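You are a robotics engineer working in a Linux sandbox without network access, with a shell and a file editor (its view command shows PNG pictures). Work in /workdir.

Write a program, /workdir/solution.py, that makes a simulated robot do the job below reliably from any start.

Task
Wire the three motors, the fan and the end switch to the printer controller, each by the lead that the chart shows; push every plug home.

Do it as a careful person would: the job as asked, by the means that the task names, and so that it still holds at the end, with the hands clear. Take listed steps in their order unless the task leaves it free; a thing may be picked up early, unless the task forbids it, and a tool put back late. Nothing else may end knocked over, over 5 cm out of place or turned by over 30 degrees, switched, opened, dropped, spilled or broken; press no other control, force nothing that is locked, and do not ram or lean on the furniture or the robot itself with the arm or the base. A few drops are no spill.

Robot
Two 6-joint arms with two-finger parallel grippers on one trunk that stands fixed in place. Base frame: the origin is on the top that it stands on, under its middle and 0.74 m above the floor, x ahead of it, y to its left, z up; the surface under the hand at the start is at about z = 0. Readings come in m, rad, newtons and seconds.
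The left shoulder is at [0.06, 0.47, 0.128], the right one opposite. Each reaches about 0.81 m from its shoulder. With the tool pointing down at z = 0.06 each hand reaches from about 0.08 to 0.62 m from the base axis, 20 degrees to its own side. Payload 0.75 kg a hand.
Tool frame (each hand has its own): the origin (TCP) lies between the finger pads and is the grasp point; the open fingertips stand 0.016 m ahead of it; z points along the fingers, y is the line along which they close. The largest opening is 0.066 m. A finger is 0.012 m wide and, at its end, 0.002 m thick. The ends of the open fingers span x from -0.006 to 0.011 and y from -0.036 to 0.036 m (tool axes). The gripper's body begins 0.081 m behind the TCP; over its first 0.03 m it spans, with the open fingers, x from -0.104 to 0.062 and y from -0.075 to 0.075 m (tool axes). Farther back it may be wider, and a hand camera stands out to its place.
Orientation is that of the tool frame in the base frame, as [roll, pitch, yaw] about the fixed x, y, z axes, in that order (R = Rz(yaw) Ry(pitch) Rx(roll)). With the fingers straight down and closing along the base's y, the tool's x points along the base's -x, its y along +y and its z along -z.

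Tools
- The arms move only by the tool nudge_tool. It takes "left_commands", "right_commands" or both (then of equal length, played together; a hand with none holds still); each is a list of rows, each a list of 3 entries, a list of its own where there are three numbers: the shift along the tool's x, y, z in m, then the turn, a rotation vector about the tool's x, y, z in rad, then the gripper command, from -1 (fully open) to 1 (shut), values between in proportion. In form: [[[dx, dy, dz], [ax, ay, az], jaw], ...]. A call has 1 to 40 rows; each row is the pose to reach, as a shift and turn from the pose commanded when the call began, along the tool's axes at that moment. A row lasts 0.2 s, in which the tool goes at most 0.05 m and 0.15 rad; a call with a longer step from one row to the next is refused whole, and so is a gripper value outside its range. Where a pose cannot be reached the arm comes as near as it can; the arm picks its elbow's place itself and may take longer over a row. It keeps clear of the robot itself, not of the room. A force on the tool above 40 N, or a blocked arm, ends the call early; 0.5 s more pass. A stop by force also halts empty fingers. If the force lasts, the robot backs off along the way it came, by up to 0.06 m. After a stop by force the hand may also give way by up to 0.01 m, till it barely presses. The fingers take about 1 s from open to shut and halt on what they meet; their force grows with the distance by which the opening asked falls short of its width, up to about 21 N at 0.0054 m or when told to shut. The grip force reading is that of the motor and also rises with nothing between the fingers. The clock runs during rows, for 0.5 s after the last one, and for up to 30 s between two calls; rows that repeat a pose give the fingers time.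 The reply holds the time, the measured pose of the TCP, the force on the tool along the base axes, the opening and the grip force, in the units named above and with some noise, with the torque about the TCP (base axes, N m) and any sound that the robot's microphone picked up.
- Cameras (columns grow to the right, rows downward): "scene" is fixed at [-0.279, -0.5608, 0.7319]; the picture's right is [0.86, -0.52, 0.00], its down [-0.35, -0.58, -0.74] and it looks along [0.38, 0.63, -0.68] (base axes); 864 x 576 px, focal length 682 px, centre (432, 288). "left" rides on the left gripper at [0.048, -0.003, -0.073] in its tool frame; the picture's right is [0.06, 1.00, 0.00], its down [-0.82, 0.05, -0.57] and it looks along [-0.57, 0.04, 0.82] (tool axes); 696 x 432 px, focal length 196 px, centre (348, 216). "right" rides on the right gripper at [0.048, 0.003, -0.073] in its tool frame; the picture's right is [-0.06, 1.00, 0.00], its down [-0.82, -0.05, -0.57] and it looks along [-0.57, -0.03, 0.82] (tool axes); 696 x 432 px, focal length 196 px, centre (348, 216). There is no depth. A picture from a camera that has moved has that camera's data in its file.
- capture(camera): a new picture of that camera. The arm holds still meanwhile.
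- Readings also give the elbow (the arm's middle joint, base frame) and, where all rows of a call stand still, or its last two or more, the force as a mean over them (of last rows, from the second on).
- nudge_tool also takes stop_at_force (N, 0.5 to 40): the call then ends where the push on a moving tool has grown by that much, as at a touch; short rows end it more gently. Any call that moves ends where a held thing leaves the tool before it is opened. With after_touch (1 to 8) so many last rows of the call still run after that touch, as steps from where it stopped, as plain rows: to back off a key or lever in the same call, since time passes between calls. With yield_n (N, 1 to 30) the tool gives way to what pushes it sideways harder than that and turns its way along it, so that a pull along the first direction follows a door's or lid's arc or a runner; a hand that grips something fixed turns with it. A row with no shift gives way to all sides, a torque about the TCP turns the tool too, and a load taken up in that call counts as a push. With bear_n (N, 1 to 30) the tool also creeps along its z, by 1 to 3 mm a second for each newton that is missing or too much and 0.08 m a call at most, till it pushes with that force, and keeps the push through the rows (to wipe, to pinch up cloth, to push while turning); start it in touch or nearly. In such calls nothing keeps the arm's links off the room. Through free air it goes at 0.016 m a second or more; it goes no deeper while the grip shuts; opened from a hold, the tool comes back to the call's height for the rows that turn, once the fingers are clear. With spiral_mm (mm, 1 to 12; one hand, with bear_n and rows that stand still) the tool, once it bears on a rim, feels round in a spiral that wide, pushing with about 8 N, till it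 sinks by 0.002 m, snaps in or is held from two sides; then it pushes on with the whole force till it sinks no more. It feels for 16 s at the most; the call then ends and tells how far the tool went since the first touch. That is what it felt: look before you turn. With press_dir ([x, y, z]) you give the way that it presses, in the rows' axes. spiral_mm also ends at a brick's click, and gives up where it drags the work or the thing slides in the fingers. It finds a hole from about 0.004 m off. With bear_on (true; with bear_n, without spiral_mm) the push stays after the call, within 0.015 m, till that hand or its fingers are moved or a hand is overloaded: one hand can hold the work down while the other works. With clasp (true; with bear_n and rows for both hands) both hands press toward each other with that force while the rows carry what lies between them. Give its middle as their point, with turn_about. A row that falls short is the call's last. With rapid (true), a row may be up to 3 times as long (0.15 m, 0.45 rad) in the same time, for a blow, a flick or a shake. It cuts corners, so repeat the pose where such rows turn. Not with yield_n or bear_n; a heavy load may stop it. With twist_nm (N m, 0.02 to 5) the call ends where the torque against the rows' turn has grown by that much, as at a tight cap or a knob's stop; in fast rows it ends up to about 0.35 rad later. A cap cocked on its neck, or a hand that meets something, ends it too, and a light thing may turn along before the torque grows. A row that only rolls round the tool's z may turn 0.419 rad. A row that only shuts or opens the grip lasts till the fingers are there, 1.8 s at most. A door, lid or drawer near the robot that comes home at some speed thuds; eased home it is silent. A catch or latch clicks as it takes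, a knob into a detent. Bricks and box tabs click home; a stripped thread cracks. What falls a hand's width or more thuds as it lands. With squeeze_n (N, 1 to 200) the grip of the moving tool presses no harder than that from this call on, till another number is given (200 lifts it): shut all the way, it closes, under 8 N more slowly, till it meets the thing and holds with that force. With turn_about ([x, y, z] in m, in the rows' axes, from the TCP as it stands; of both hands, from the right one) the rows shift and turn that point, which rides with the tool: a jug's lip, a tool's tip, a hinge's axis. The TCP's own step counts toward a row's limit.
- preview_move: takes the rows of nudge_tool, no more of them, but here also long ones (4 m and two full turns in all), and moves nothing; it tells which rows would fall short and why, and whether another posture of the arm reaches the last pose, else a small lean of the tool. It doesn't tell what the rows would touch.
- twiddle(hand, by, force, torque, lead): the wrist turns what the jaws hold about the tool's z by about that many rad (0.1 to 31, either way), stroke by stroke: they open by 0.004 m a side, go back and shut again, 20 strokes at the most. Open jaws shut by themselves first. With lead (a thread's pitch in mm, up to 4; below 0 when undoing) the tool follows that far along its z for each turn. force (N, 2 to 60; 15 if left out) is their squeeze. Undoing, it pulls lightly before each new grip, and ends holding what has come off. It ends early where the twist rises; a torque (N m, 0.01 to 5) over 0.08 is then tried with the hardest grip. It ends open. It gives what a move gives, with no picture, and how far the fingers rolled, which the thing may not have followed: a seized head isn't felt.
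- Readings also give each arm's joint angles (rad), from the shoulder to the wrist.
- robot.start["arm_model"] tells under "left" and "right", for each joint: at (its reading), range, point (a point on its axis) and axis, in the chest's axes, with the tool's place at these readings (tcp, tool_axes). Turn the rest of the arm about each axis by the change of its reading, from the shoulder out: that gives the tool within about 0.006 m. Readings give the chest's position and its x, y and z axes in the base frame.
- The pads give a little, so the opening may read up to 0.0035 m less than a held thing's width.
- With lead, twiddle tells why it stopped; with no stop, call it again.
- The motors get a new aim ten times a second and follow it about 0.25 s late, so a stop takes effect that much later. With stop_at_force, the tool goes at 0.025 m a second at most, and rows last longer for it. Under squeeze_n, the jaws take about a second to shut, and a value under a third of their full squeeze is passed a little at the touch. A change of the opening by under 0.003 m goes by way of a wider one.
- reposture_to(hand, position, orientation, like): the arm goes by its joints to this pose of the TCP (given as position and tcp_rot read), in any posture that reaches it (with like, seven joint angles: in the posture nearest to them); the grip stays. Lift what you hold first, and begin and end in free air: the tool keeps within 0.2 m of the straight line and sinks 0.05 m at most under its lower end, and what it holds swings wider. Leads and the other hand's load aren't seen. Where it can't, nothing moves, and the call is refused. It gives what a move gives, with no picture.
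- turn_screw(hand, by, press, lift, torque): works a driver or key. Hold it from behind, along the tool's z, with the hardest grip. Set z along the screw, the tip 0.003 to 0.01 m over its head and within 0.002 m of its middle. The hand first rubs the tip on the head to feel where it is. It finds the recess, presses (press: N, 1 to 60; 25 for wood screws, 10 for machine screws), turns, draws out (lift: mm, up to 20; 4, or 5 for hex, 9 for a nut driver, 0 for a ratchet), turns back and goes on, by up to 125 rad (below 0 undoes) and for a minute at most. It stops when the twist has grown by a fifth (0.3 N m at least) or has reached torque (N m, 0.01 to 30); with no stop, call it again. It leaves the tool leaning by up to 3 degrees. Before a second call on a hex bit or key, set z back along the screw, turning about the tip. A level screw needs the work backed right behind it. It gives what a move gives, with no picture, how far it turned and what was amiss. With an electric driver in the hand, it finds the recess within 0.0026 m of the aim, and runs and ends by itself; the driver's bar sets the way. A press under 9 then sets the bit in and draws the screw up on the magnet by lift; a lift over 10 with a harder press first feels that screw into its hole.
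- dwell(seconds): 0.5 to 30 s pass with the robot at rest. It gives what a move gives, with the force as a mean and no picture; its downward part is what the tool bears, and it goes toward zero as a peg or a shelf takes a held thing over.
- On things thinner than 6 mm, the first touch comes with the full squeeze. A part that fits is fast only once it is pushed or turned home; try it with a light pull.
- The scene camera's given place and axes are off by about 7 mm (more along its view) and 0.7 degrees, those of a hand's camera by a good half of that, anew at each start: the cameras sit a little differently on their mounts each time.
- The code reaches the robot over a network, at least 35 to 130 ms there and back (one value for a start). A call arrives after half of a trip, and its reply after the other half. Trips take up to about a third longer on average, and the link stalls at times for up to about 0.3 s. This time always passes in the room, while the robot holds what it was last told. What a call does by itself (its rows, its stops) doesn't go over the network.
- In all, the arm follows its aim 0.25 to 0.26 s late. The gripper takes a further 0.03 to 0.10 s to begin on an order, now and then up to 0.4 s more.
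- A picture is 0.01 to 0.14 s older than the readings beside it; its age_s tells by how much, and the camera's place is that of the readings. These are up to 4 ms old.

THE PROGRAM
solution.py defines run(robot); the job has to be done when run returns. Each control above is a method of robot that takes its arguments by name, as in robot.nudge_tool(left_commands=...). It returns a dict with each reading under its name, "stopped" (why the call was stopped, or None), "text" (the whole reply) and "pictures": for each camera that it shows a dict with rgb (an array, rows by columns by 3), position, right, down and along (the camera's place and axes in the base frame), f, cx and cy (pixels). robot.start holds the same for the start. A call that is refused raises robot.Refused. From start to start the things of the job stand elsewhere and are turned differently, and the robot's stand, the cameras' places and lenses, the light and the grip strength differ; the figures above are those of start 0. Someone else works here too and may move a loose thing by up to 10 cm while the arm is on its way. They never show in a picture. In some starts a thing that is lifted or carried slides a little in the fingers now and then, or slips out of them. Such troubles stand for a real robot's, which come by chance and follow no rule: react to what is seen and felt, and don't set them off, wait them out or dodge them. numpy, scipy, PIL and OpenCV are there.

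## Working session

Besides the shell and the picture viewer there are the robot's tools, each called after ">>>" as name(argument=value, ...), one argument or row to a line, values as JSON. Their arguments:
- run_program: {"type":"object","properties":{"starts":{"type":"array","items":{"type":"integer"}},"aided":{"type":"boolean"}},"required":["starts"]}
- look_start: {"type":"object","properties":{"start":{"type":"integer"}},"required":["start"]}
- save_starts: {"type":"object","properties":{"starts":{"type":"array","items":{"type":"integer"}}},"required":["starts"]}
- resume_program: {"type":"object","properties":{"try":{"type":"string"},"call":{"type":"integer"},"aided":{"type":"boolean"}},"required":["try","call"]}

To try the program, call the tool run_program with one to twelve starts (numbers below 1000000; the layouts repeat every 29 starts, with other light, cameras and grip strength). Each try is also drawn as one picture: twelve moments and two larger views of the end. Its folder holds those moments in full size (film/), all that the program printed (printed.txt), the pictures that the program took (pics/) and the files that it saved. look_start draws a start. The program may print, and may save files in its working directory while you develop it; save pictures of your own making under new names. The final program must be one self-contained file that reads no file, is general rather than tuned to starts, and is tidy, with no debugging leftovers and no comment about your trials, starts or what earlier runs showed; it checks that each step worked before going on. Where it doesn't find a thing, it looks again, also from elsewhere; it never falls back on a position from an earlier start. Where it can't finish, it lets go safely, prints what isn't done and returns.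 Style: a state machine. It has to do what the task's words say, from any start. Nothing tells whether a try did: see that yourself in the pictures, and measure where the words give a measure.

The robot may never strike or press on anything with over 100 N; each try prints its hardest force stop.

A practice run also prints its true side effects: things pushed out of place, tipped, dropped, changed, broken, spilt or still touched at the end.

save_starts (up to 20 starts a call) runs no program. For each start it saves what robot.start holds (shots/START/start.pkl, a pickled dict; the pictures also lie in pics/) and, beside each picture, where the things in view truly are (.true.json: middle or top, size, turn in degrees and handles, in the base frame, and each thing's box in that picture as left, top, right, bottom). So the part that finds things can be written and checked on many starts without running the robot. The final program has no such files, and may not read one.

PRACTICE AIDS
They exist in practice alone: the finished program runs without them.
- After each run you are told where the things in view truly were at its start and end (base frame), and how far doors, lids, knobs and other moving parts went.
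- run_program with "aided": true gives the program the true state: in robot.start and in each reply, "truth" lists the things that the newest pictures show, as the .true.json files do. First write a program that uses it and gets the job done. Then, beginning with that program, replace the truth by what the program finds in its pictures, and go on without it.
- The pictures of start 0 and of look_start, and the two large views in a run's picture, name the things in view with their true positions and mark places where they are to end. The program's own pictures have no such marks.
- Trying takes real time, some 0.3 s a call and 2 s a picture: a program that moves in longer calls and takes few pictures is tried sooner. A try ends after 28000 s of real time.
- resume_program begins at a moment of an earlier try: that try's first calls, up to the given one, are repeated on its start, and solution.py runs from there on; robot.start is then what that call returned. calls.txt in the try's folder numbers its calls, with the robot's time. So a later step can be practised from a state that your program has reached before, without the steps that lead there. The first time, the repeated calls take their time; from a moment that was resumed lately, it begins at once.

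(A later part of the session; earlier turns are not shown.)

View /workdir/v/a.png

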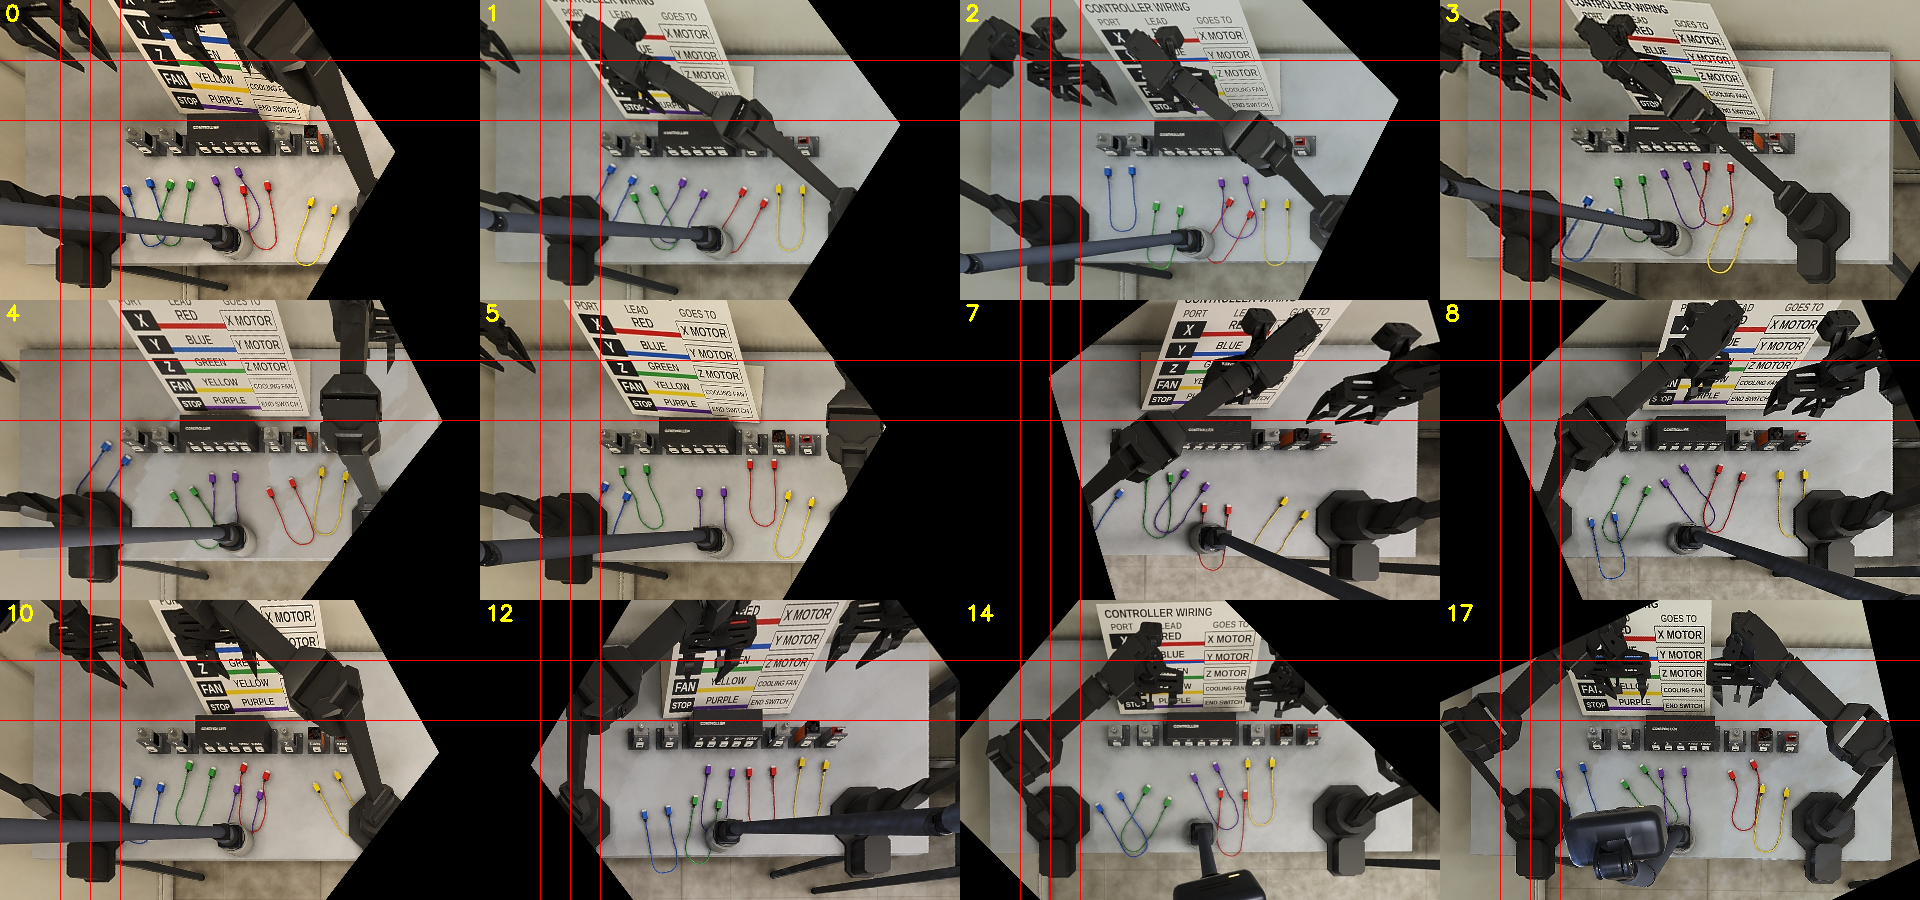

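```bash
cd /workdir && ls && cat src/a_base.py src/b_vision.py
```

```text
an1.pkl
an1.py
an10.py
an2.py
an3.pkl
an3.py
an4.py
an5.py
an6.py
an7.py
an8.pkl
an8.py
an9.py
body.py
det0.py
dev.py
exp1.py
exp2.py
exp3.py
fit0.py
geo.py
lg.py
lib.py
mont.py
notes.txt
pics
runs
shots
solution.py
src
start0
top.py
v
xlib.py
import collections
import itertools

import cv2
import numpy as np
from scipy.spatial.transform import Rotation

HANDS = ("left", "right")
SIDE = {"left": 1.0, "right": -1.0}
HUES = {"red": 3.0, "yellow": 50.0, "green": 120.0, "blue": 219.0, "purple": 270.0}
DEG = np.pi / 180
UP = np.array([0.0, 0.0, 1.0])
OPEN = 0.066

# A plug's frame lies in the middle of its coloured body: x toward the nose, z across the flat sides.
BODY = np.array([0.012, 0.008, 0.006])
FILLET = 0.0013
NOSE = 0.008
BOOT = 0.009

# A socket's frame lies in the middle of its mouth: x inward, z up.
SOCKET_Z = 0.030
COLLAR = np.array([0.0032, 0.011, 0.0079])
MOUTH_HEIGHT = 0.0061
MOUTH_WIDTH = {"X": 0.0135, "Y": 0.0135, "Z": 0.0135, "STOP": 0.011, "FAN": 0.0085}
ROW = np.array([0.27, 0.175, 0.08, 0.04, 0.0, -0.04, -0.08, -0.175, -0.265, -0.35])


# ---------------------------------------------------------------- geometry

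def turn(vector):
    """Rotation matrix of a rotation vector."""
    return cv2.Rodrigues(np.asarray(vector, float))[0]


def angle_of(matrix):
    """Rotation vector of a rotation matrix."""
    return Rotation.from_matrix(matrix).as_rotvec()


def yawed(angle):
    return turn([0.0, 0.0, angle])


def attitude(yaw, tilt):
    """Tool axes with the fingers pointing down, leaning forward by tilt, and facing yaw."""
    return yawed(yaw) @ turn([0.0, -tilt, 0.0]) @ np.diag([-1.0, 1.0, -1.0])


def wrap(angle):
    return (angle + np.pi) % (2 * np.pi) - np.pi


class Pose:
    """A position p and axes R (columns)."""

    def __init__(self, p, R):
        self.p, self.R = np.array(p, float), np.array(R, float)

    def __matmul__(self, other):
        return Pose(self.p + self.R @ other.p, self.R @ other.R)

    def __call__(self, points):
        return np.asarray(points) @ self.R.T + self.p

    def inverse(self):
        return Pose(-self.R.T @ self.p, self.R.T)

    def moved(self, step):
        """Shifted by step[:3] and turned by step[3:6], both in the outer axes."""
        return Pose(self.p + step[:3], turn(step[3:6]) @ self.R if len(step) > 3 else self.R)

    def nudged(self, step):
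        """Shifted by step[:3] and turned by step[3:6], both in its own axes."""
        return self @ Pose(step[:3], turn(step[3:6]) if len(step) > 3 else np.eye(3))

    def to(self, other):
        """The step in the outer axes that leads to the other pose."""
        return np.r_[other.p - self.p, angle_of(other.R @ self.R.T)]

    @property
    def yaw(self):
        return np.arctan2(self.R[1, 0], self.R[0, 0])


def jacobian(function, x, step=1e-5):
    value = function(x)
    return value, np.stack([(function(x + d) - value) / step for d in np.eye(len(x)) * step], -1)


def box_corners(half):
    return np.array(list(itertools.product((-1, 1), repeat=3))) * half


def box_outline(middle, half, eye, fillet=0.0):
    """The edges that bound a rounded box's silhouette, each as (start, end, point inside, sign)."""
    edges, half = [], half - fillet
    for k in range(3):
        i, j = (k + 1) % 3, (k + 2) % 3
        for a, b in itertools.product((-1, 1), repeat=2):
            if (a * (eye[i] - middle[i]) > half[i] + fillet) != (b * (eye[j] - middle[j]) > half[j] + fillet):
                corner, outward = np.zeros(3), np.zeros(3)
                corner[i], corner[j] = a * half[i], b * half[j]
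                sight = middle + corner - eye
                outward[i], outward[j] = sight[j], -sight[i]
                outward *= np.sign(a * outward[i] + b * outward[j]) / np.linalg.norm(outward)
                corner += middle + fillet * outward
                along = np.eye(3)[k] * half[k]
                edges.append((corner - along, corner + along, middle, 1.0))
    return edges


# ---------------------------------------------------------------- pictures

def camera_pose(picture):
    axes = np.array([picture["right"], picture["down"], picture["along"]], float).T
    return Pose(picture["position"], Rotation.from_matrix(axes).as_matrix())


def sample(image, points):
    """The image at sub-pixel places (NaN outside of it)."""
    grid = (points.reshape(points.shape[0], -1, 2) - 0.5).astype(np.float32)
    values = cv2.remap(image, grid, None, cv2.INTER_LINEAR, borderValue=np.nan)
    return values.reshape(points.shape[:-1])


class View:
    """A hand camera's picture, balanced so that the table is white, and where it was taken from."""

    def __init__(self, picture, pose):
        self.pose, self.f = pose, picture["f"]
        self.centre = np.array([picture["cx"], picture["cy"]])
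        rgb = picture["rgb"].astype(np.float32)
        table = rgb[:150:2, ::2].reshape(-1, 3)
        level = table.min(1)
        self.rgb = rgb / np.maximum(np.median(table[level >= np.median(level)], 0), 1.0)
        red, green, blue = np.moveaxis(self.rgb, 2, 0)
        self.chroma = np.dstack([red - (green + blue) / 2, np.float32(0.866) * (green - blue)])
        self.brightest = np.maximum(np.maximum(red, green), blue)
        self.whiteness = np.minimum(np.minimum(red, green), blue)
        self.saturation = cv2.magnitude(self.chroma[..., 0], self.chroma[..., 1]) / (self.brightest + 0.08)

    def project(self, points, pose=None):
        pose = pose or self.pose
        local = (np.asarray(points) - pose.p) @ pose.R
        return self.centre + self.f * local[..., :2] / np.maximum(local[..., 2:], 1e-3)

    def rays(self, pixels):
        flat = (np.asarray(pixels, float) - self.centre) / self.f
        return np.concatenate([flat, np.ones_like(flat[..., :1])], -1) @ self.pose.R.T

    def at_height(self, pixels, z):
        rays = self.rays(pixels)
        return self.pose.p + rays * (z - self.pose.p[2]) / np.minimum(rays[..., 2:], -1e-3)

    def scale(self, points):
        """Pixels to a metre at these points."""
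        return self.f / np.maximum((np.asarray(points) - self.pose.p) @ self.pose.R[:, 2], 1e-3)

    def shows(self, points, margin=4):
        pixels = self.project(points)
        return np.all((pixels > margin) & (pixels < 2 * self.centre - margin), -1)

    def tint(self, colour, strictness=1.0):
        """How strongly each pixel has this colour."""
        cos, sin = np.cos(HUES[colour] * DEG), np.sin(HUES[colour] * DEG)
        turned = cv2.transform(self.chroma, np.array([[cos, sin], [-sin, cos]]))
        return (turned[..., 0] - np.float32(strictness) * np.abs(turned[..., 1])).clip(0)

    def mask(self, colour):
        return (self.tint(colour, 2.25) > 0) & (self.saturation > 0.2)


Fit = collections.namedtuple("Fit", "pose share swell")


def fit_edges(view, image, outline, start, spread, reaches, hidden=None, swell=(0.0, 0.15)):
    """Moves a model so that its edges lie on those of the image.

    outline(eye) lists the model's edges, spread is how far the model may shift and turn in its own
    axes, and hidden(pose, pixels) marks places to leave out. swell is the expected value and the
    spread of the pixels by which blur moves the edges outward. The fit's share tells how much of
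    the outline was found where the model has it."""
    spread, step = np.r_[spread, swell[1]], np.zeros(7)
    fractions = np.array([0.14, 0.32, 0.5, 0.68, 0.86])
    for reach in reaches:
        pose = start.nudged(step)
        first, last, inner, sign = map(np.array, zip(*outline(pose.inverse()(view.pose.p))))
        points = first[:, None] + (last - first)[:, None] * fractions[:, None]
        pixels = view.project(pose(points))
        along = pixels[:, -1] - pixels[:, 0]
        length = np.linalg.norm(along, axis=1) + 1e-6
        normal = along[:, ::-1] * [1, -1] / length[:, None]
        normal *= (sign * np.sign(((pixels[:, 0] - view.project(pose(inner))) * normal).sum(1)))[:, None]
        across = np.arange(-reach - 2, reach + 2.01, 0.25)
        beside = along[:, None] * np.array([-0.08, 0.0, 0.08])[:, None]
        profile = sample(image, pixels[:, :, None, None] + beside[:, None, :, None]
                         + normal[:, None, None, None] * across[:, None]).mean(2)
        drop, across = np.nan_to_num(profile[..., :-4] - profile[..., 4:]), across[2:-2]
        best = np.argmax(drop * np.exp(-0.5 * (across / reach) ** 2) * (np.abs(across) <= reach), -1)
        peak = np.take_along_axis(drop, best[..., None], -1)
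        mass = (drop - 0.3 * peak).clip(0) * (np.abs(across - across[best][..., None]) <= 1.5)
        found = pixels + normal[:, None] * ((mass * across).sum(-1) / (mass.sum(-1) + 1e-9))[..., None]
        usable = np.repeat(np.minimum(length / 12, 1.0)[:, None], len(fractions), 1)
        if hidden:
            usable *= ~hidden(pose, pixels)
        strength = (peak[..., 0] / (0.25 * np.percentile(peak, 80) + 1e-6) - 0.3).clip(0, 1)
        weight = (usable * strength).ravel()

        def misses(x):
            gap = view.project(start.nudged(x)(points)) - found
            return (gap * normal[:, None]).sum(-1).ravel() + swell[0] + x[6]

        miss, slope = jacobian(misses, step)
        change = np.zeros(7)
        for tolerance in (reach, reach / 2, max(reach / 4, 0.35)):
            robust = weight / (1 + ((miss + slope @ change) / tolerance) ** 2) / 0.4 ** 2
            change = -np.linalg.solve(slope.T * robust @ slope + np.diag(spread ** -2),
                                      slope.T * robust @ miss + step / spread ** 2)
        step = step + change
    good = (np.abs(miss + slope @ change) < 0.8) * weight
    return Fit(start.nudged(step), good.sum() / (usable.sum() + 1e-6), swell[0] + step[6])


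# ---------------------------------------------------------------- plugs

def fit_plug(view, colour, start, spread, reaches=(4, 3, 2, 1.5), swell=(-0.1, 0.2)):
    def behind_boot(pose, pixels):
        root, end = view.project(pose([[-BODY[0], 0, 0], [-BODY[0] - BOOT - 0.01, 0, 0]]))
        along = (((pixels - root) @ (end - root)) / ((end - root) @ (end - root) + 1e-6)).clip(0, 1)
        gap = np.linalg.norm(pixels - root - along[..., None] * (end - root), axis=-1)
        return gap < 0.0042 * view.scale(pose.p) + 0.5

    return fit_edges(view, view.tint(colour), lambda eye: box_outline(np.zeros(3), BODY, eye, FILLET),
                     start, spread, reaches, behind_boot, swell)


def lying(x, y, yaw, on_edge=False):
    return Pose([x, y, BODY[1] if on_edge else BODY[2]], yawed(yaw) @ turn([on_edge * np.pi / 2, 0, 0]))


def match_body(view, evidence, poses, slack):
    """Slides the silhouettes of these poses over the evidence, by up to slack.

    Returns for each pose its best score and the pixel at which its middle then lies."""
    middle, scale = view.project(poses[0].p), view.scale(poses[0].p)
    zoom = min(1.0, 1100.0 / scale)
    half = int(np.abs(view.project(poses[0].p + box_corners([0.016, 0.016, 0.012])) - middle).max() * zoom) + 3
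    slack = int(slack * scale * zoom) + 1
    wide = half + slack
    warp = np.array([[zoom, 0, wide - (middle[0] - 0.5) * zoom], [0, zoom, wide - (middle[1] - 0.5) * zoom]])
    patch = cv2.warpAffine(evidence, warp, (2 * wide + 1, 2 * wide + 1))
    ring = np.ones((2 * max(1, round(0.0025 * scale * zoom)) + 1,) * 2, np.uint8)
    scores, pixels = [], []
    for pose in poses:
        corners = (view.project(pose(box_corners(BODY - 0.0003))) - view.project(pose.p)) * zoom + half
        inside = cv2.fillConvexPoly(np.zeros((2 * half + 1,) * 2, np.uint8),
                                    cv2.convexHull((corners * 16).astype(np.int32)), 255, cv2.LINE_AA, 4)
        around = cv2.dilate(inside, ring) - inside
        template = (inside / inside.sum() - around / max(around.sum(), 1)).astype(np.float32)
        _, score, _, place = cv2.minMaxLoc(cv2.matchTemplate(patch, template, cv2.TM_CCORR))
        scores.append(score)
        pixels.append(middle + (np.array(place) - slack) / zoom)
    return np.array(scores), np.array(pixels)


def find_held(view, colour, expected, spread, swell):
    """The plug between the fingers, or None. It may have slid along them and tipped."""
    evidence = (view.mask(colour) & (view.brightest > 0.06)).astype(np.float32)
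    pitches = np.arange(-48, 49, 8) * DEG
    scores, pixels = match_body(view, evidence, [expected.nudged([0, 0, 0, 0, pitch, 0]) for pitch in pitches], 0.012)
    best = np.argmax(scores - 0.1 * np.abs(pitches))
    if scores[best] < 0.45:
        return None
    start = expected.nudged([0, 0, 0, 0, pitches[best], 0])
    start.p = view.pose.p + view.rays(pixels[best]) * view.f / view.scale(expected.p)
    free = fit_plug(view, colour, start, [0.003, 0.002, 0.003, 0.02, 0.2, 0.04], swell=swell)
    change = expected.inverse() @ free.pose
    if np.linalg.norm(change.p[::2]) < 0.003 and abs(angle_of(change.R)[1]) < 0.1:
        start = expected.nudged([0.0, change.p[1], 0.0])
        bound = fit_plug(view, colour, start, spread, swell=swell)
        if bound.share > free.share - 0.05:
            free = bound
    return free if free.share > 0.5 else None


def nose_first(view, pose):
    """Turns a plug's pose round if its dark boot lies where its white nose should."""
    reach = BODY[0] + np.array([0.003, 0.005, 0.007])
    places = np.array([[[sign * r, 0, 0] for r in reach] for sign in (1, -1)])
    ahead, behind = np.nan_to_num(sample(view.brightest, view.project(pose(places))), nan=0.6).min(1)
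    if ahead < behind:
        pose = Pose(pose.p, yawed(np.pi) @ pose.R)
    return pose, abs(ahead - behind)


class Plug:
    def __init__(self, colour, pose, score):
        self.colour, self.pose, self.score = colour, pose, score

    @property
    def on_edge(self):
        return abs(self.pose.R[2, 2]) < abs(self.pose.R[2, 1])


def find_plugs(view, colours, on_table):
    """The plugs that lie on the table; on_table(point) tells where to look."""
    plugs = []
    rows, columns = np.indices(view.whiteness.shape)
    ground = view.at_height(np.stack([columns, rows], -1) + 0.5, BODY[2])
    scale = view.scale(ground)
    region = on_table(ground) & (scale > 380)
    for colour in colours:
        mask = view.mask(colour) & region
        if mask.sum() < 30:
            continue
        typical = np.percentile(view.saturation[mask], 70)
        mask &= view.saturation > 0.55 * typical
        evidence = np.where(mask, 1.0, 0.5 * (view.saturation > 0.3) * ~view.mask(colour)).astype(np.float32)
        thickness = cv2.distanceTransform(mask.astype(np.uint8), cv2.DIST_L2, 5) / scale
        for _ in range(6):
            row, column = np.unravel_index(np.argmax(thickness), thickness.shape)
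            if thickness[row, column] < 0.0038:
                break
            seed = ground[row, column]
            poses = [lying(seed[0], seed[1], yaw * DEG, on_edge) for on_edge in (0, 1) for yaw in range(0, 180, 12)]
            scores, pixels = match_body(view, evidence, poses, 0.010)
            best = np.argmax(scores - 0.02 * (np.arange(len(poses)) >= len(poses) / 2))
            score, pose = scores[best], poses[best]
            pose.p = view.at_height(pixels[best], pose.p[2])
            cv2.circle(thickness, (int(column), int(row)), int(0.008 * scale[row, column]), 0, -1)
            if score < 0.55:
                continue
            outline = cv2.convexHull(view.project(pose(box_corners(BODY + 0.002))).astype(np.int32))
            cv2.fillConvexPoly(thickness, outline, 0)
            pose, contrast = nose_first(view, pose)
            pose, share, _ = fit_plug(view, colour, pose, [0.003, 0.0015, 0.0015, 0.05, 0.05, 0.2] if abs(pose.R[2, 2]) > 0.5
                                      else [0.003, 0.0015, 0.0015, 0.05, 0.2, 0.05])
            if share > 0.35 and view.shows(pose(box_corners(BODY)), 0).all():
                plugs.append(Plug(colour, pose, score * share * min(1.0, 0.5 + 2 * contrast)))
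    return plugs


# ---------------------------------------------------------------- sockets

def find_mouths(view):
    """Pixels in the middle of dark oblongs that are framed in white, with their areas."""
    grey = cv2.resize(view.whiteness, None, fx=2, fy=2, interpolation=cv2.INTER_CUBIC)
    white = cv2.dilate(cv2.GaussianBlur(grey, (0, 0), 1.5), np.ones((25, 25), np.uint8))
    mouths = []
    for level in (0.5, 0.33, 0.66):
        count, labels, stats, middles = cv2.connectedComponentsWithStats(
            (grey < level * white).astype(np.uint8), connectivity=4)
        for k in range(1, count):
            x, y, w, h, area = stats[k]
            if not 24 < area < 2600 or w < 0.7 * h or area < 0.45 * w * h or min(x, y) == 0:
                continue
            middle = (middles[k] + 0.5) / 2
            if any(np.linalg.norm(middle - other[:2]) < 3 for other in mouths):
                continue
            blob = np.argwhere(labels[y:y + h, x:x + w] == k)[:, ::-1].astype(np.int32)
            if area < 0.85 * cv2.contourArea(cv2.convexHull(blob)) or white[y + h // 2, x] < 0.4:
                continue
            mouths.append(np.r_[middle, area / 4])
    return np.array(mouths).reshape(-1, 3)


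def socket_outline(width):
    mouth = np.array([[0, -1, -1], [0, 1, -1], [0, 1, 1], [0, -1, 1]]) * [0, width / 2, MOUTH_HEIGHT / 2]
    return lambda eye: (box_outline(COLLAR * [1, 0, 0], COLLAR, eye)
                        + [(mouth[k - 1], mouth[k], np.zeros(3), -1.0) for k in range(4)])


def fit_socket(view, start, width, spread=0.0008, hidden=None):
    return fit_edges(view, view.whiteness, socket_outline(width), start, [spread] * 3 + [0.004] * 3,
                     (2, 1.5, 1.5), hidden, (0.0, 0.3))


def match_mouths(view, mouths, points, prior):
    """Pairs the mouths in a picture with the sockets at these points, for a camera whose pose has
    the covariance prior. Returns {socket: mouth} and the camera's pose that fits them."""
    def pixels(step):
        return view.project(points, view.pose.moved(step))

    sight = points - view.pose.p
    area = 0.010 * MOUTH_HEIGHT * view.scale(points) ** 3 * np.abs(sight[:, 0]) / view.f
    sized = np.abs(np.log(mouths[None, :, 2] / area[:, None])) < 0.9

    def distances(step, covariance):
        predicted, slope = jacobian(pixels, step)
        spread = slope @ covariance @ slope.transpose(0, 2, 1) + 0.8 ** 2 * np.eye(2)
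        miss = mouths[None, :, :2] - predicted[:, None]
        distance = np.einsum("sma,sab,smb->sm", miss, np.linalg.inv(spread), miss)
        return np.where(sized, distance, np.inf), np.log(np.linalg.det(spread))

    def settle(pairs, step):
        for _ in range(2):
            miss, slope = jacobian(
                lambda x: (pixels(x)[list(pairs)] - mouths[list(pairs.values()), :2]).ravel() / 0.8, step)
            covariance = np.linalg.inv(slope.T @ slope + np.linalg.inv(prior))
            step = step - covariance @ (slope.T @ miss + np.linalg.solve(prior, step))
        return step, covariance

    best = ({}, view.pose, 0.0)
    first, size = distances(np.zeros(6), prior)
    for socket, mouth in np.argwhere(first < 14):
        if best[0].get(socket) == mouth:
            continue
        pairs, merit, step = {socket: mouth}, 16 - first[socket, mouth] - size[socket], np.zeros(6)
        while True:
            step, covariance = settle(pairs, step)
            distance, sizes = distances(step, covariance)
            cost = np.where(distance < 14, distance + sizes[:, None], np.inf)
            cost[list(pairs)], cost[:, list(pairs.values())] = np.inf, np.inf
            a, b = np.unravel_index(np.argmin(cost), cost.shape)
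            if cost[a, b] > 16:
                break
            pairs[a], merit = b, merit + 16 - cost[a, b]
        if merit > best[2]:
            best = (pairs, view.pose.moved(step), merit)
    return best[:2]
```

```bash
cd /workdir && cat src/c_arm.py exp3.py dev.py
```

```text
# ---------------------------------------------------------------- arms

class Unreachable(Exception):
    pass


class Arm:
    """One arm, moved in true coordinates: it makes up for the joints' zero errors and friction."""

    JOINTS = [0, 1, 3, 4, 5, 6]
    STIFFNESS = np.array([62.0, 300.0, 280.0, 100.0, 250.0, 10.0])

    def __init__(self, robot, hand):
        self.robot, self.hand = robot, hand
        start, model = robot.start, robot.start["arm_model"][hand]
        chest = Pose(start["chest position"], Rotation.from_matrix(np.array(start["chest axes"]).T).as_matrix())
        self.zero = np.array(model["at"])[self.JOINTS]
        self.limits = np.array(model["range"])[self.JOINTS]
        self.pivots = chest(np.array(model["point"])[self.JOINTS])
        axes = np.array(model["axis"])[self.JOINTS] @ chest.R.T
        self.axes = axes / np.linalg.norm(axes, axis=1, keepdims=True)
        self.tool = chest @ Pose(model["tcp"], Rotation.from_matrix(np.array(model["tool_axes"]).T).as_matrix())
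        self.mount = self.tool.inverse() @ camera_pose(start["pictures"][hand])
        self.errors = np.zeros(12)
        self.opening = OPEN
        self.read(start)
        self.aim = self.joints.copy()
        self.heading = np.zeros(6)
        # For each joint: by how much its aim is off, and by how much it trails that aim.
        self.lag = np.stack([np.zeros(6), [0.003, 0.012, 0.006, 0.003, 0.004, 0.005]], 1)
        self.lag_doubt = np.tile(np.diag([0.004, 0.003]) ** 2, (6, 1, 1))

    def read(self, reply):
        self.reply = reply
        self.width = reply[self.hand + "_width"]
        self.force = np.array(reply[self.hand + "_ft_force"])
        read = Pose(reply[self.hand + "_position"],
                    Rotation.from_euler("xyz", reply[self.hand + "_tcp_rot"]).as_matrix())
        self.joints = self.solve(read, np.array(reply[self.hand + "_joint angles"])[self.JOINTS])[0]

    def forward(self, joints):
        """The tool's pose and its Jacobian."""
        R, shift, pivots, axes = np.eye(3), np.zeros(3), [], []
        for pivot, axis, angle in zip(self.pivots, self.axes, joints - self.zero):
            pivots.append(R @ pivot + shift)
            axes.append(R @ axis)
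            R = R @ turn(axis * angle)
            shift = pivots[-1] - R @ pivot
        pose = Pose(shift, R) @ self.tool
        return pose, np.vstack([np.cross(axes, pose.p - np.array(pivots)).T, np.array(axes).T])

    def solve(self, goal, joints):
        """The joint angles near these that give the pose, and whether they do."""
        for _ in range(25):
            pose, slope = self.forward(joints)
            miss = pose.to(goal)
            if np.abs(miss).max() < 2e-6:
                return joints, True
            step = np.linalg.solve(slope.T @ slope + 1e-6 * np.eye(6), slope.T @ miss)
            joints = joints + step * min(1.0, 0.35 / np.abs(step).max())
        return joints, False

    def joints_for(self, pose, near, margin=0.02):
        """The joint readings at which the tool truly has this pose, or None."""
        joints, solved = self.solve(pose, near + self.errors[:6])
        joints = joints - self.errors[:6]
        inside = np.all((joints > self.limits[:, 0] + margin) & (joints < self.limits[:, 1] - margin))
        return joints if solved and inside else None

    @property
    def pose(self):
        return self.forward(self.joints + self.errors[:6])[0]

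    def camera(self, joints, errors):
        """The camera's true pose, and how it changes with each of the errors."""
        tool, slope = self.forward(joints + errors[:6])
        camera = tool.nudged(errors[6:]) @ self.mount
        slope = np.hstack([slope, np.kron(np.eye(2), tool.R)])
        slope[:3] += np.cross(slope[3:].T, camera.p - tool.p).T
        return camera, slope

    def look(self):
        picture = self.robot.capture(camera=self.hand)["pictures"][self.hand]
        joints = self.solve(camera_pose(picture) @ self.mount.inverse(), self.joints)[0]
        view = View(picture, self.camera(joints, self.errors)[0])
        view.joints, view.tool = joints, self.forward(joints + self.errors[:6])[0]
        return view

    def send(self, aims, **options):
        """Plays these joint aims, one to a row. Returns whether all were played."""
        jaw = 1.0 - 2.0 * self.opening / OPEN
        poses = [self.forward(self.aim)[0]]
        for aim in aims:
            step = poses[-1].to(self.forward(aim)[0])
            parts = int(max(np.linalg.norm(step[:3]) / 0.048, np.linalg.norm(step[3:]) / 0.14)) + 1
            poses += [poses[-1].moved(step * (k + 1) / parts) for k in range(parts)]
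        for first in range(0, len(poses) - 1, 40):
            steps = [poses[first].inverse() @ pose for pose in poses[first + 1:first + 41]]
            rows = [[step.p.tolist(), angle_of(step.R).tolist(), jaw] for step in steps]
            self.read(self.robot.nudge_tool(**{self.hand + "_commands": rows}, **options))
            if self.reply["stopped"] or "out of reach" in self.reply["text"]:
                self.aim, self.heading = self.joints.copy(), np.zeros(6)
                self.lag[:, 0], self.lag_doubt[:, 0, 0] = 0.0, 0.004 ** 2
                return False
        self.aim = aims[-1]
        return True

    def route(self, goals, pace):
        """The joint angles along straight lines through these poses, a row apart."""
        pose, path = self.pose, [self.joints]
        for goal in goals:
            step = pose.to(goal)
            parts = int(max(np.linalg.norm(step[:3]) / pace, np.linalg.norm(step[3:]) / 0.11)) + 1
            for k in range(parts):
                joints = self.joints_for(pose.moved(step * (k + 1) / parts), path[-1], 0.0)
                if joints is None or np.abs(joints - path[-1]).max() > 0.7:
                    raise Unreachable(f"the {self.hand} hand can't get to {np.round(goal.p, 3)}")
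                path.append(joints)
            pose = goal
        return path

    def can_pass(self, *goals):
        """Whether the arm gets through these poses without meeting the robot itself."""
        try:
            path = self.route(goals, 0.04)
        except Unreachable:
            return False
        here = self.forward(self.aim)[0].inverse()
        steps = [here @ self.forward(joints)[0] for joints in path[:0:-1][::len(path) // 12 + 1][::-1]]
        rows = [[step.p.tolist(), angle_of(step.R).tolist(), 0.0] for step in steps]
        return "short" not in self.robot.preview_move(**{self.hand + "_commands": rows})["text"]

    def give(self, push, point):
        """How far the joints' aims must lead for the tool to push with this force at a point."""
        pose, slope = self.forward(self.joints + self.errors[:6])
        return slope.T @ np.r_[push, np.cross(point - pose.p, push)] / self.STIFFNESS

    def move(self, *goals, pace=0.03, opening=None, hold=1, free=True, lead=None, wiggle=0, **options):
        """Moves through these poses, leading each joint by its friction. Returns whether it got through."""
        if opening is not None:
            self.opening = opening
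        path, aims, before = self.route(goals, pace), [], self.joints
        for last, joints in zip(path, path[1:]):
            self.heading = (self.heading + (joints - last) / 0.0008).clip(-1, 1)
            aims.append(joints + self.lag[:, 0] + self.heading * self.lag[:, 1])
        if lead is not None:
            aims += [aims[-1] + step for step in lead]
        if wiggle:
            aims.insert(-1, aims[-1] + np.eye(6)[5] * wiggle)
        if not self.send(aims + aims[-1:] * hold, **options):
            return False
        if free:
            self.learn_lag(np.abs(self.joints - before))
        return True

    def learn_lag(self, travel):
        for k in range(6):
            doubt = self.lag_doubt[k]
            doubt += np.diag([0.0008 + 0.006 * min(travel.max(), 0.6), 0.0003]) ** 2
            if abs(self.heading[k]) == 1:
                row = np.array([1.0, self.heading[k]])
                gain = doubt @ row / (row @ doubt @ row + 0.0013 ** 2)
                self.lag[k] += gain * np.clip(self.aim[k] - self.joints[k] - row @ self.lag[k], -0.012, 0.012)
                doubt -= np.outer(gain, row @ doubt)
        self.lag[:, 1] = self.lag[:, 1].clip(0.0005, 0.025)

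    def grip(self, opening, rows=3):
        self.opening = opening
        return self.send([self.aim] * rows)


# ---------------------------------------------------------------- calibration

class Survey:
    """Finds the row of sockets and both arms' errors together, from all sightings of sockets."""

    ARM_SPREAD = [0.02, 0.01, 0.01, 0.045, 0.03, 0.045] + [0.006] * 3 + [0.006] * 3

    def __init__(self, arms):
        self.arms, self.sightings = arms, []
        self.spread = np.array(self.ARM_SPREAD * 2 + [0.03, 0.2, 0.06])
        self.guess, self.state = np.zeros(27), np.zeros(27)
        self.covariance = np.diag(self.spread ** 2)

    @property
    def row(self):
        return Pose([*self.state[24:26], SOCKET_Z], yawed(self.state[26]))

    def socket(self, index):
        return self.row.nudged([0.0, ROW[index], 0.0])

    @property
    def mouths(self):
        return self.row(ROW[:, None] * [0.0, 1.0, 0.0])

    def camera(self, hand, joints):
        """The camera's pose, and how it moves against the row with each unknown."""
        first = 12 * HANDS.index(hand)
        camera, own = self.arms[hand].camera(joints, self.state[first:first + 12])
        slope = np.zeros((6, 27))
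        slope[:, first:first + 12] = own
        slope[:2, 24:26] = -np.eye(2)
        slope[:, 26] = -np.r_[np.cross(UP, camera.p - self.row.p), UP]
        return camera, slope

    def doubt(self, hand, joints):
        slope = self.camera(hand, joints)[1]
        return slope @ self.covariance @ slope.T

    def sight(self, hand, view, at_least=1):
        """Takes in the empty sockets that a picture shows. Returns {socket: its width}."""
        mouths = find_mouths(view)
        if len(mouths) < at_least:
            return {}
        if not self.sightings:
            places = view.at_height(mouths[:, :2], SOCKET_Z)
            near = np.linalg.norm(places - view.pose.p, axis=1) < 0.45
            if near.sum() < at_least:
                return {}
            self.guess[24:26] = self.state[24:26] = np.median(places[near, :2], 0)
        prior = self.doubt(hand, view.joints) + np.diag([0.0006] * 3 + [0.004] * 3) ** 2
        pairs, view.pose = match_mouths(view, mouths, self.mouths, prior)
        found = {}
        for index, mouth in pairs.items():
            start = self.socket(index)
            start.p = view.pose.p + view.rays(mouths[mouth, :2]) * view.f / view.scale(start.p)
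            fit, width = max(((fit_socket(view, start, width), width) for width in set(MOUTH_WIDTH.values())),
                             key=lambda trial: trial[0].share)
            if fit.share > 0.6:
                found[index] = (view.project(fit.pose.p), width)
        if len(found) >= at_least:
            self.add(hand, view, {index: pixel for index, (pixel, _) in found.items()})
        else:
            found = {}
        view.pose = self.camera(hand, view.joints)[0]
        return {index: width for index, (_, width) in found.items()}

    def add(self, hand, view, pixels):
        self.sightings.append((hand, view.joints, list(pixels), np.array(list(pixels.values()))))
        for tolerance in (8.0, 2.0, 0.6, 0.6) if len(self.sightings) < 14 else (0.6, 0.6):
            normal = np.diag(self.spread ** -2)
            gradient = normal @ (self.state - self.guess)
            for hand, joints, indices, seen in self.sightings:
                camera, slope = self.camera(hand, joints)
                points = self.mouths[indices]
                miss, change = jacobian(lambda x: (view.project(points, camera.moved(x)) - seen).ravel(), np.zeros(6))
                change = change @ slope
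                weight = 1 / (1 + (miss / tolerance) ** 2) / 0.25 ** 2
                normal += change.T * weight @ change
                gradient += change.T * weight @ miss
            self.covariance = np.linalg.inv(normal)
            self.state -= self.covariance @ gradient
        for k, hand in enumerate(HANDS):
            self.arms[hand].errors = self.state[12 * k:12 * k + 12].copy()
import pickle
def calibrate(arms,survey):
    for h in HANDS: arms[h].move(Pose([.22,SIDE[h]*.36,.2],attitude(0,0)))
    for h in HANDS:
        a=arms[h]; s=SIDE[h]
        for k,(x,y,z,yaw,t) in enumerate(((.22,.13,.12,-12,45),(.25,0,.09,40,45),(.24,-.01,.15,20,30),(.16,.1,.08,-40,0),(.22,.22,.08,10,20))):
            a.move(Pose([x,s*y,z],attitude(s*yaw*DEG,t*DEG))); v=a.look()
            f=survey.sight(h,v,6 if not survey.sightings else 2)
        a.move(Pose([.22,s*.36,.2],attitude(0,0)))
def run(robot):
    arms={h:Arm(robot,h) for h in HANDS}; survey=Survey(arms); calibrate(arms,survey); rng=np.random.default_rng(0); DATA=[]
    for h,col,n,si in (('left','blue',1,4),('right','yellow',0,8)):
        a=arms[h]
        T=[t for t in _LOG[0][2]['truth'] if t['name']==col+' plug']
        t=T[n%len(T)]; P=lying(*t['centre'][:2],(t['yaw']+90)*DEG)
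        def grasp(P,tilt): 
            R=attitude(P.yaw,tilt*DEG); return Pose([*P.p[:2],0.0175+.0025*tilt/20],R).moved(-(.005*tilt/20-.002)*yawed(P.yaw)[:,0])
        for tilt in (20,10,0,-10):
            G=grasp(P,tilt)
            if a.can_pass(Pose([*a.pose.p[:2],.1],a.pose.R),G.moved(UP*.08),G.moved(-UP*.004)): break
        a.move(Pose([*a.pose.p[:2],.1],a.pose.R),G.moved(UP*.08),G.moved(UP*.045),opening=.03)
        v=a.look(); pl=find_plugs(v,[col],lambda g:g[...,0]<.33-.05*(np.abs(g[...,1]-survey.row.p[1]+.04)<.36))
        p=min(pl,key=lambda p:np.linalg.norm(p.pose.p-P.p)); print('plug',tilt,p.pose.p,p.pose.yaw/DEG,p.score)
        G=grasp(p.pose,tilt)
        for dz in (.016,.004,0):
            a.move(G.moved(UP*dz),pace=.015); print(' err',a.pose.to(G.moved(UP*dz))*1e3,a.force)
        a.grip(0,2); v=a.look(); print('width',a.width,a.force)
        st=lying(*(v.tool@(G.inverse()@p.pose)).p[:2],p.pose.yaw); st.p+=v.tool.R[:,1]*0
        f=find_held(v,col,lying(*p.pose.p[:2],p.pose.yaw),[.003,.003,.0002,.02,.005,.1],(-.2,.4)); held=v.tool.inverse()@f.pose; sw=f.swell
        print('held',held.p*1e3,angle_of(attitude(0,tilt*DEG)@held.R)/DEG,f.share,f.swell)
        S=survey.socket(si)
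        def at(depth,y=0,z=0): return S.nudged([-BODY[0]-NOSE+depth,y,z])@held.inverse()
        def place(): return S.inverse()((a.pose@held)([BODY[0]+NOSE,0,0]))
        a.move(a.pose.moved(UP*.055),at(-.05).moved(UP*.035),at(-.04),at(-.024)); a.move(at(-.018)); print(' at',place()*1e3)
        v=a.look(); f=find_held(v,col,v.tool@held,[.0006,.0005,.0006,.01,.03,.02],(sw,.03)); held=v.tool.inverse()@f.pose
        print('held',held.p*1e3,angle_of(attitude(0,tilt*DEG)@held.R)/DEG,f.share,f.swell)
        f=fit_socket(v,S,.0135 if col=='blue' else .0085,.0005); print('socket',S.to(f.pose)*1e3,f.share,f.swell); S=f.pose
        push=lambda F:a.give(S.R[:,0]*F,S.p)
        for trial in range(40):
            off=rng.uniform(-.0013,.0013,2)*(trial<18); w=.04*(trial%2); rec=[off*1e3]
            a.move(at(-.008,*off),free=False); a.move(at(-.004,*off),wiggle=w); rec.append(place()*1e3)
            a.move(at(-.001,*off),wiggle=w); rec.append(place()*1e3)
            a.move(at(.0025,*off),free=False,wiggle=w); rec.append(place()*1e3)
            d=place(); a.move(at(max(d[0],.0025),d[1],d[2]),free=False,lead=[push(3)]); rec.append(place()*1e3)
            print('T',trial,*[r.round(1) for r in rec],a.force); DATA.append((h,trial,rec))
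            if trial>=18 and place()[0]>.0024: break
        v=a.look(); f=find_held(v,col,v.tool@held,[.0006,.0005,.0006,.01,.03,.02],(sw,.03)); h2=v.tool.inverse()@f.pose
        print('held',h2.p*1e3,angle_of(attitude(0,tilt*DEG)@h2.R)/DEG,f.share,f.swell)
        for F in (4,7,10,13,16,19,22,25):
            d=place(); a.move(at(d[0]+.001,d[1]*.7,d[2]*.7),free=False,lead=[push(F)]); print(' push',F,place()*1e3,a.force)
            if 'snap' in a.reply['text']: break
        v=a.look(); print([(t['centre'],t['yaw']+90,t['tilt']) for t in robot.truth if t['name']==col+' plug'],S.p)
        a.heading[:]=0; a.move(a.pose,free=False); print(' relaxed',place()*1e3,a.force); a.grip(.028); a.move(a.pose.moved([-.01,0,.02]),a.pose.moved([-.01,0,.06])); a.look();print([(t['centre'],t['yaw']+90,t['tilt']) for t in robot.truth if t['name']==col+' plug'],S.p)
        a.move(Pose([.22,SIDE[h]*.36,.2],attitude(0,0)))
        pickle.dump(DATA,open('data.pkl','wb'))


# ---- practice harness
import pickle as _pk, time as _tm, traceback as _tb, builtins as _bi
_LOG = []; _TXT = open('notes.txt', 'w'); _ROB = []
def print(*a):
    _bi.print('[%d %.0fs]' % (len(_LOG), _ROB[0].t if _ROB else 0), *a, file=_TXT, flush=True)
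np.set_printoptions(linewidth=200, suppress=True, precision=4)
class _Rec:
    def __init__(s, r):
        s._r = r; s.start = r.start; s.Refused = r.Refused; s.t = 0; s._put('start', {}, r.start); _ROB.append(s)
    def _put(s, name, kw, rep):
        rep = dict(rep); s.t = rep.get('time_s', s.t); s.truth = rep.get('truth') or getattr(s, 'truth', None)
        rep['pictures'] = {c: dict(p, rgb=cv2.imencode('.png', p['rgb'])[1].tobytes()) for c, p in rep.get('pictures', {}).items()}
        extra = [l for l in rep.get('text', '').split('\n') if not l.startswith(('left', 'right', 'chest', 'time_s', 'taken','stops so far'))]+[l for l in rep.get('text','').split('\n') if 'out of reach' in l]
        st = [getattr(a, 'errors').copy() for a in _ARMS]
        _LOG.append((name, kw, rep, st))
        if extra and name != 'preview_move': print('   <<', name, extra)
    def __getattr__(s, name):
        def call(**kw):
            rep = getattr(s._r, name)(**kw); s._put(name, kw, rep); return rep
        return call
_ARMS = []
_init = Arm.__init__
def _init2(self, *a):
    _init(self, *a); _ARMS.append(self)
Arm.__init__ = _init2
_run = run
def run(robot):
    t = _tm.process_time()
    try:
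        _run(_Rec(robot))
    except Exception:
        print(_tb.format_exc()); _bi.print('CRASH')
    print('cpu', _tm.process_time() - t)
    _pk.dump(_LOG, open('log.pkl', 'wb'))
```

```bash
cd /workdir && cat lib.py lg.py top.py mont.py; ls shots/0 shots/0/pics runs runs/009_start*/ | head -80
```

```text
import glob,pickle,sys
for _f in sorted(glob.glob('/workdir/src/[a-y]_*.py')): exec(compile(open(_f).read(),_f,'exec'))
np.set_printoptions(linewidth=200,suppress=True,precision=4)
import pickle,cv2,numpy as np
def load(d):
    L=pickle.load(open(f'/workdir/runs/{d}/log.pkl','rb'))
    return L
def pic(L,i,cam=None):
    P=L[i][2]['pictures']; cam=cam or list(P)[0]
    p=dict(P[cam]); p['rgb']=cv2.imdecode(np.frombuffer(p['rgb'],np.uint8),1); return p
class _R: pass
def arms_of(L,Arm):
    r=_R(); r.start=dict(L[0][2]); r.start['pictures']={c:pic(L,0,c) for c in ('left','right')}
    return {h:Arm(r,h) for h in ('left','right')}
def view_of(L,i,arms):
    h=L[i][1]['camera']; a=arms[h]; a.errors=L[i][3][('left','right').index(h)].copy()
    for j in range(i,-1,-1):
        if h+'_position' in L[j][2]: a.read(L[j][2]); break
    a.robot.capture=lambda camera:{'pictures':{camera:pic(L,i,camera)}}
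    return a.look()
def show(v,S=1): return cv2.resize((v.rgb[...,::-1]*200).clip(0,255).astype(np.uint8),None,fx=S,fy=S,interpolation=cv2.INTER_CUBIC)
def wire(im,v,pose,half,S=1,col=(0,255,0),mid=(0,0,0)):
    import itertools
    C=np.array(list(itertools.product((-1,1),repeat=3)))*half+mid; P=(v.project(pose(C))*S*16-8).astype(int)
    for a in range(8):
        for b in (1,2,4):
            if not a&b: cv2.line(im,tuple(map(int,P[a])),tuple(map(int,P[a|b])),col,1,cv2.LINE_AA,4)
import cv2,numpy as np
def top(p,S=700,X=(-.12,.42),Y=(-.58,.62),z=.004,pose=None):
    xs=np.arange(X[1],X[0],-1/S); ys=np.arange(Y[1],Y[0],-1/S)
    P=np.stack(list(np.meshgrid(xs,ys,indexing='ij'))+[np.full((len(xs),len(ys)),z)],-1)
    R=np.array([p['right'],p['down'],p['along']]).T; o=np.array(p['position'])
    if pose is not None: R,o=pose.R,pose.p
    L=(P-o)@R; uv=(L[...,:2]/np.maximum(L[...,2:],1e-3)*p['f']+[p['cx']-.5,p['cy']-.5]).astype(np.float32)
    return cv2.remap(np.ascontiguousarray(p['rgb'][...,::-1]),uv,None,cv2.INTER_CUBIC)
import sys,cv2,numpy as np
def mont(files,cols,out,scale=1.0,crop=None):
    ims=[]
    for f in files:
        im=cv2.imread(f) if isinstance(f,str) else f
        if crop: im=im[crop[1]:crop[3],crop[0]:crop[2]]
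        im=cv2.resize(im,None,fx=scale,fy=scale,interpolation=cv2.INTER_CUBIC if scale>1 else cv2.INTER_AREA)
        ims.append(im)
    H=max(i.shape[0] for i in ims);W=max(i.shape[1] for i in ims)
    ims=[cv2.copyMakeBorder(i,0,H-i.shape[0],0,W-i.shape[1],cv2.BORDER_CONSTANT) for i in ims]
    while len(ims)%cols: ims.append(np.zeros_like(ims[0]))
    cv2.imwrite(out,np.vstack([np.hstack(ims[i:i+cols]) for i in range(0,len(ims),cols)]))
runs:
002_start0
003_start0
004_start1
004_start2
004_start6
005_start0
005_start1
005_start6
005_start9
006_start0
006_start1
006_start9
007_start1
008_start1
009_start0
009_start1
009_start6
009_start9

runs/009_start0/:
calls.txt
data.pkl
film
film.png
log.pkl
notes.txt
pics
printed.txt
solution.py

runs/009_start1/:
calls.txt
data.pkl
film
film.png
log.pkl
notes.txt
pics
printed.txt
solution.py

runs/009_start6/:
calls.txt
data.pkl
film
film.png
log.pkl
notes.txt
pics
printed.txt
solution.py

runs/009_start9/:
calls.txt
data.pkl
film
film.png
log.pkl
notes.txt
pics
printed.txt
solution.py

shots/0:
pics
start.pkl

shots/0/pics:
000_left.json
000_left.png
000_left.true.json
000_right.json
000_right.png
000_right.true.json
000_scene.json
000_scene.png
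000_scene.true.json
```

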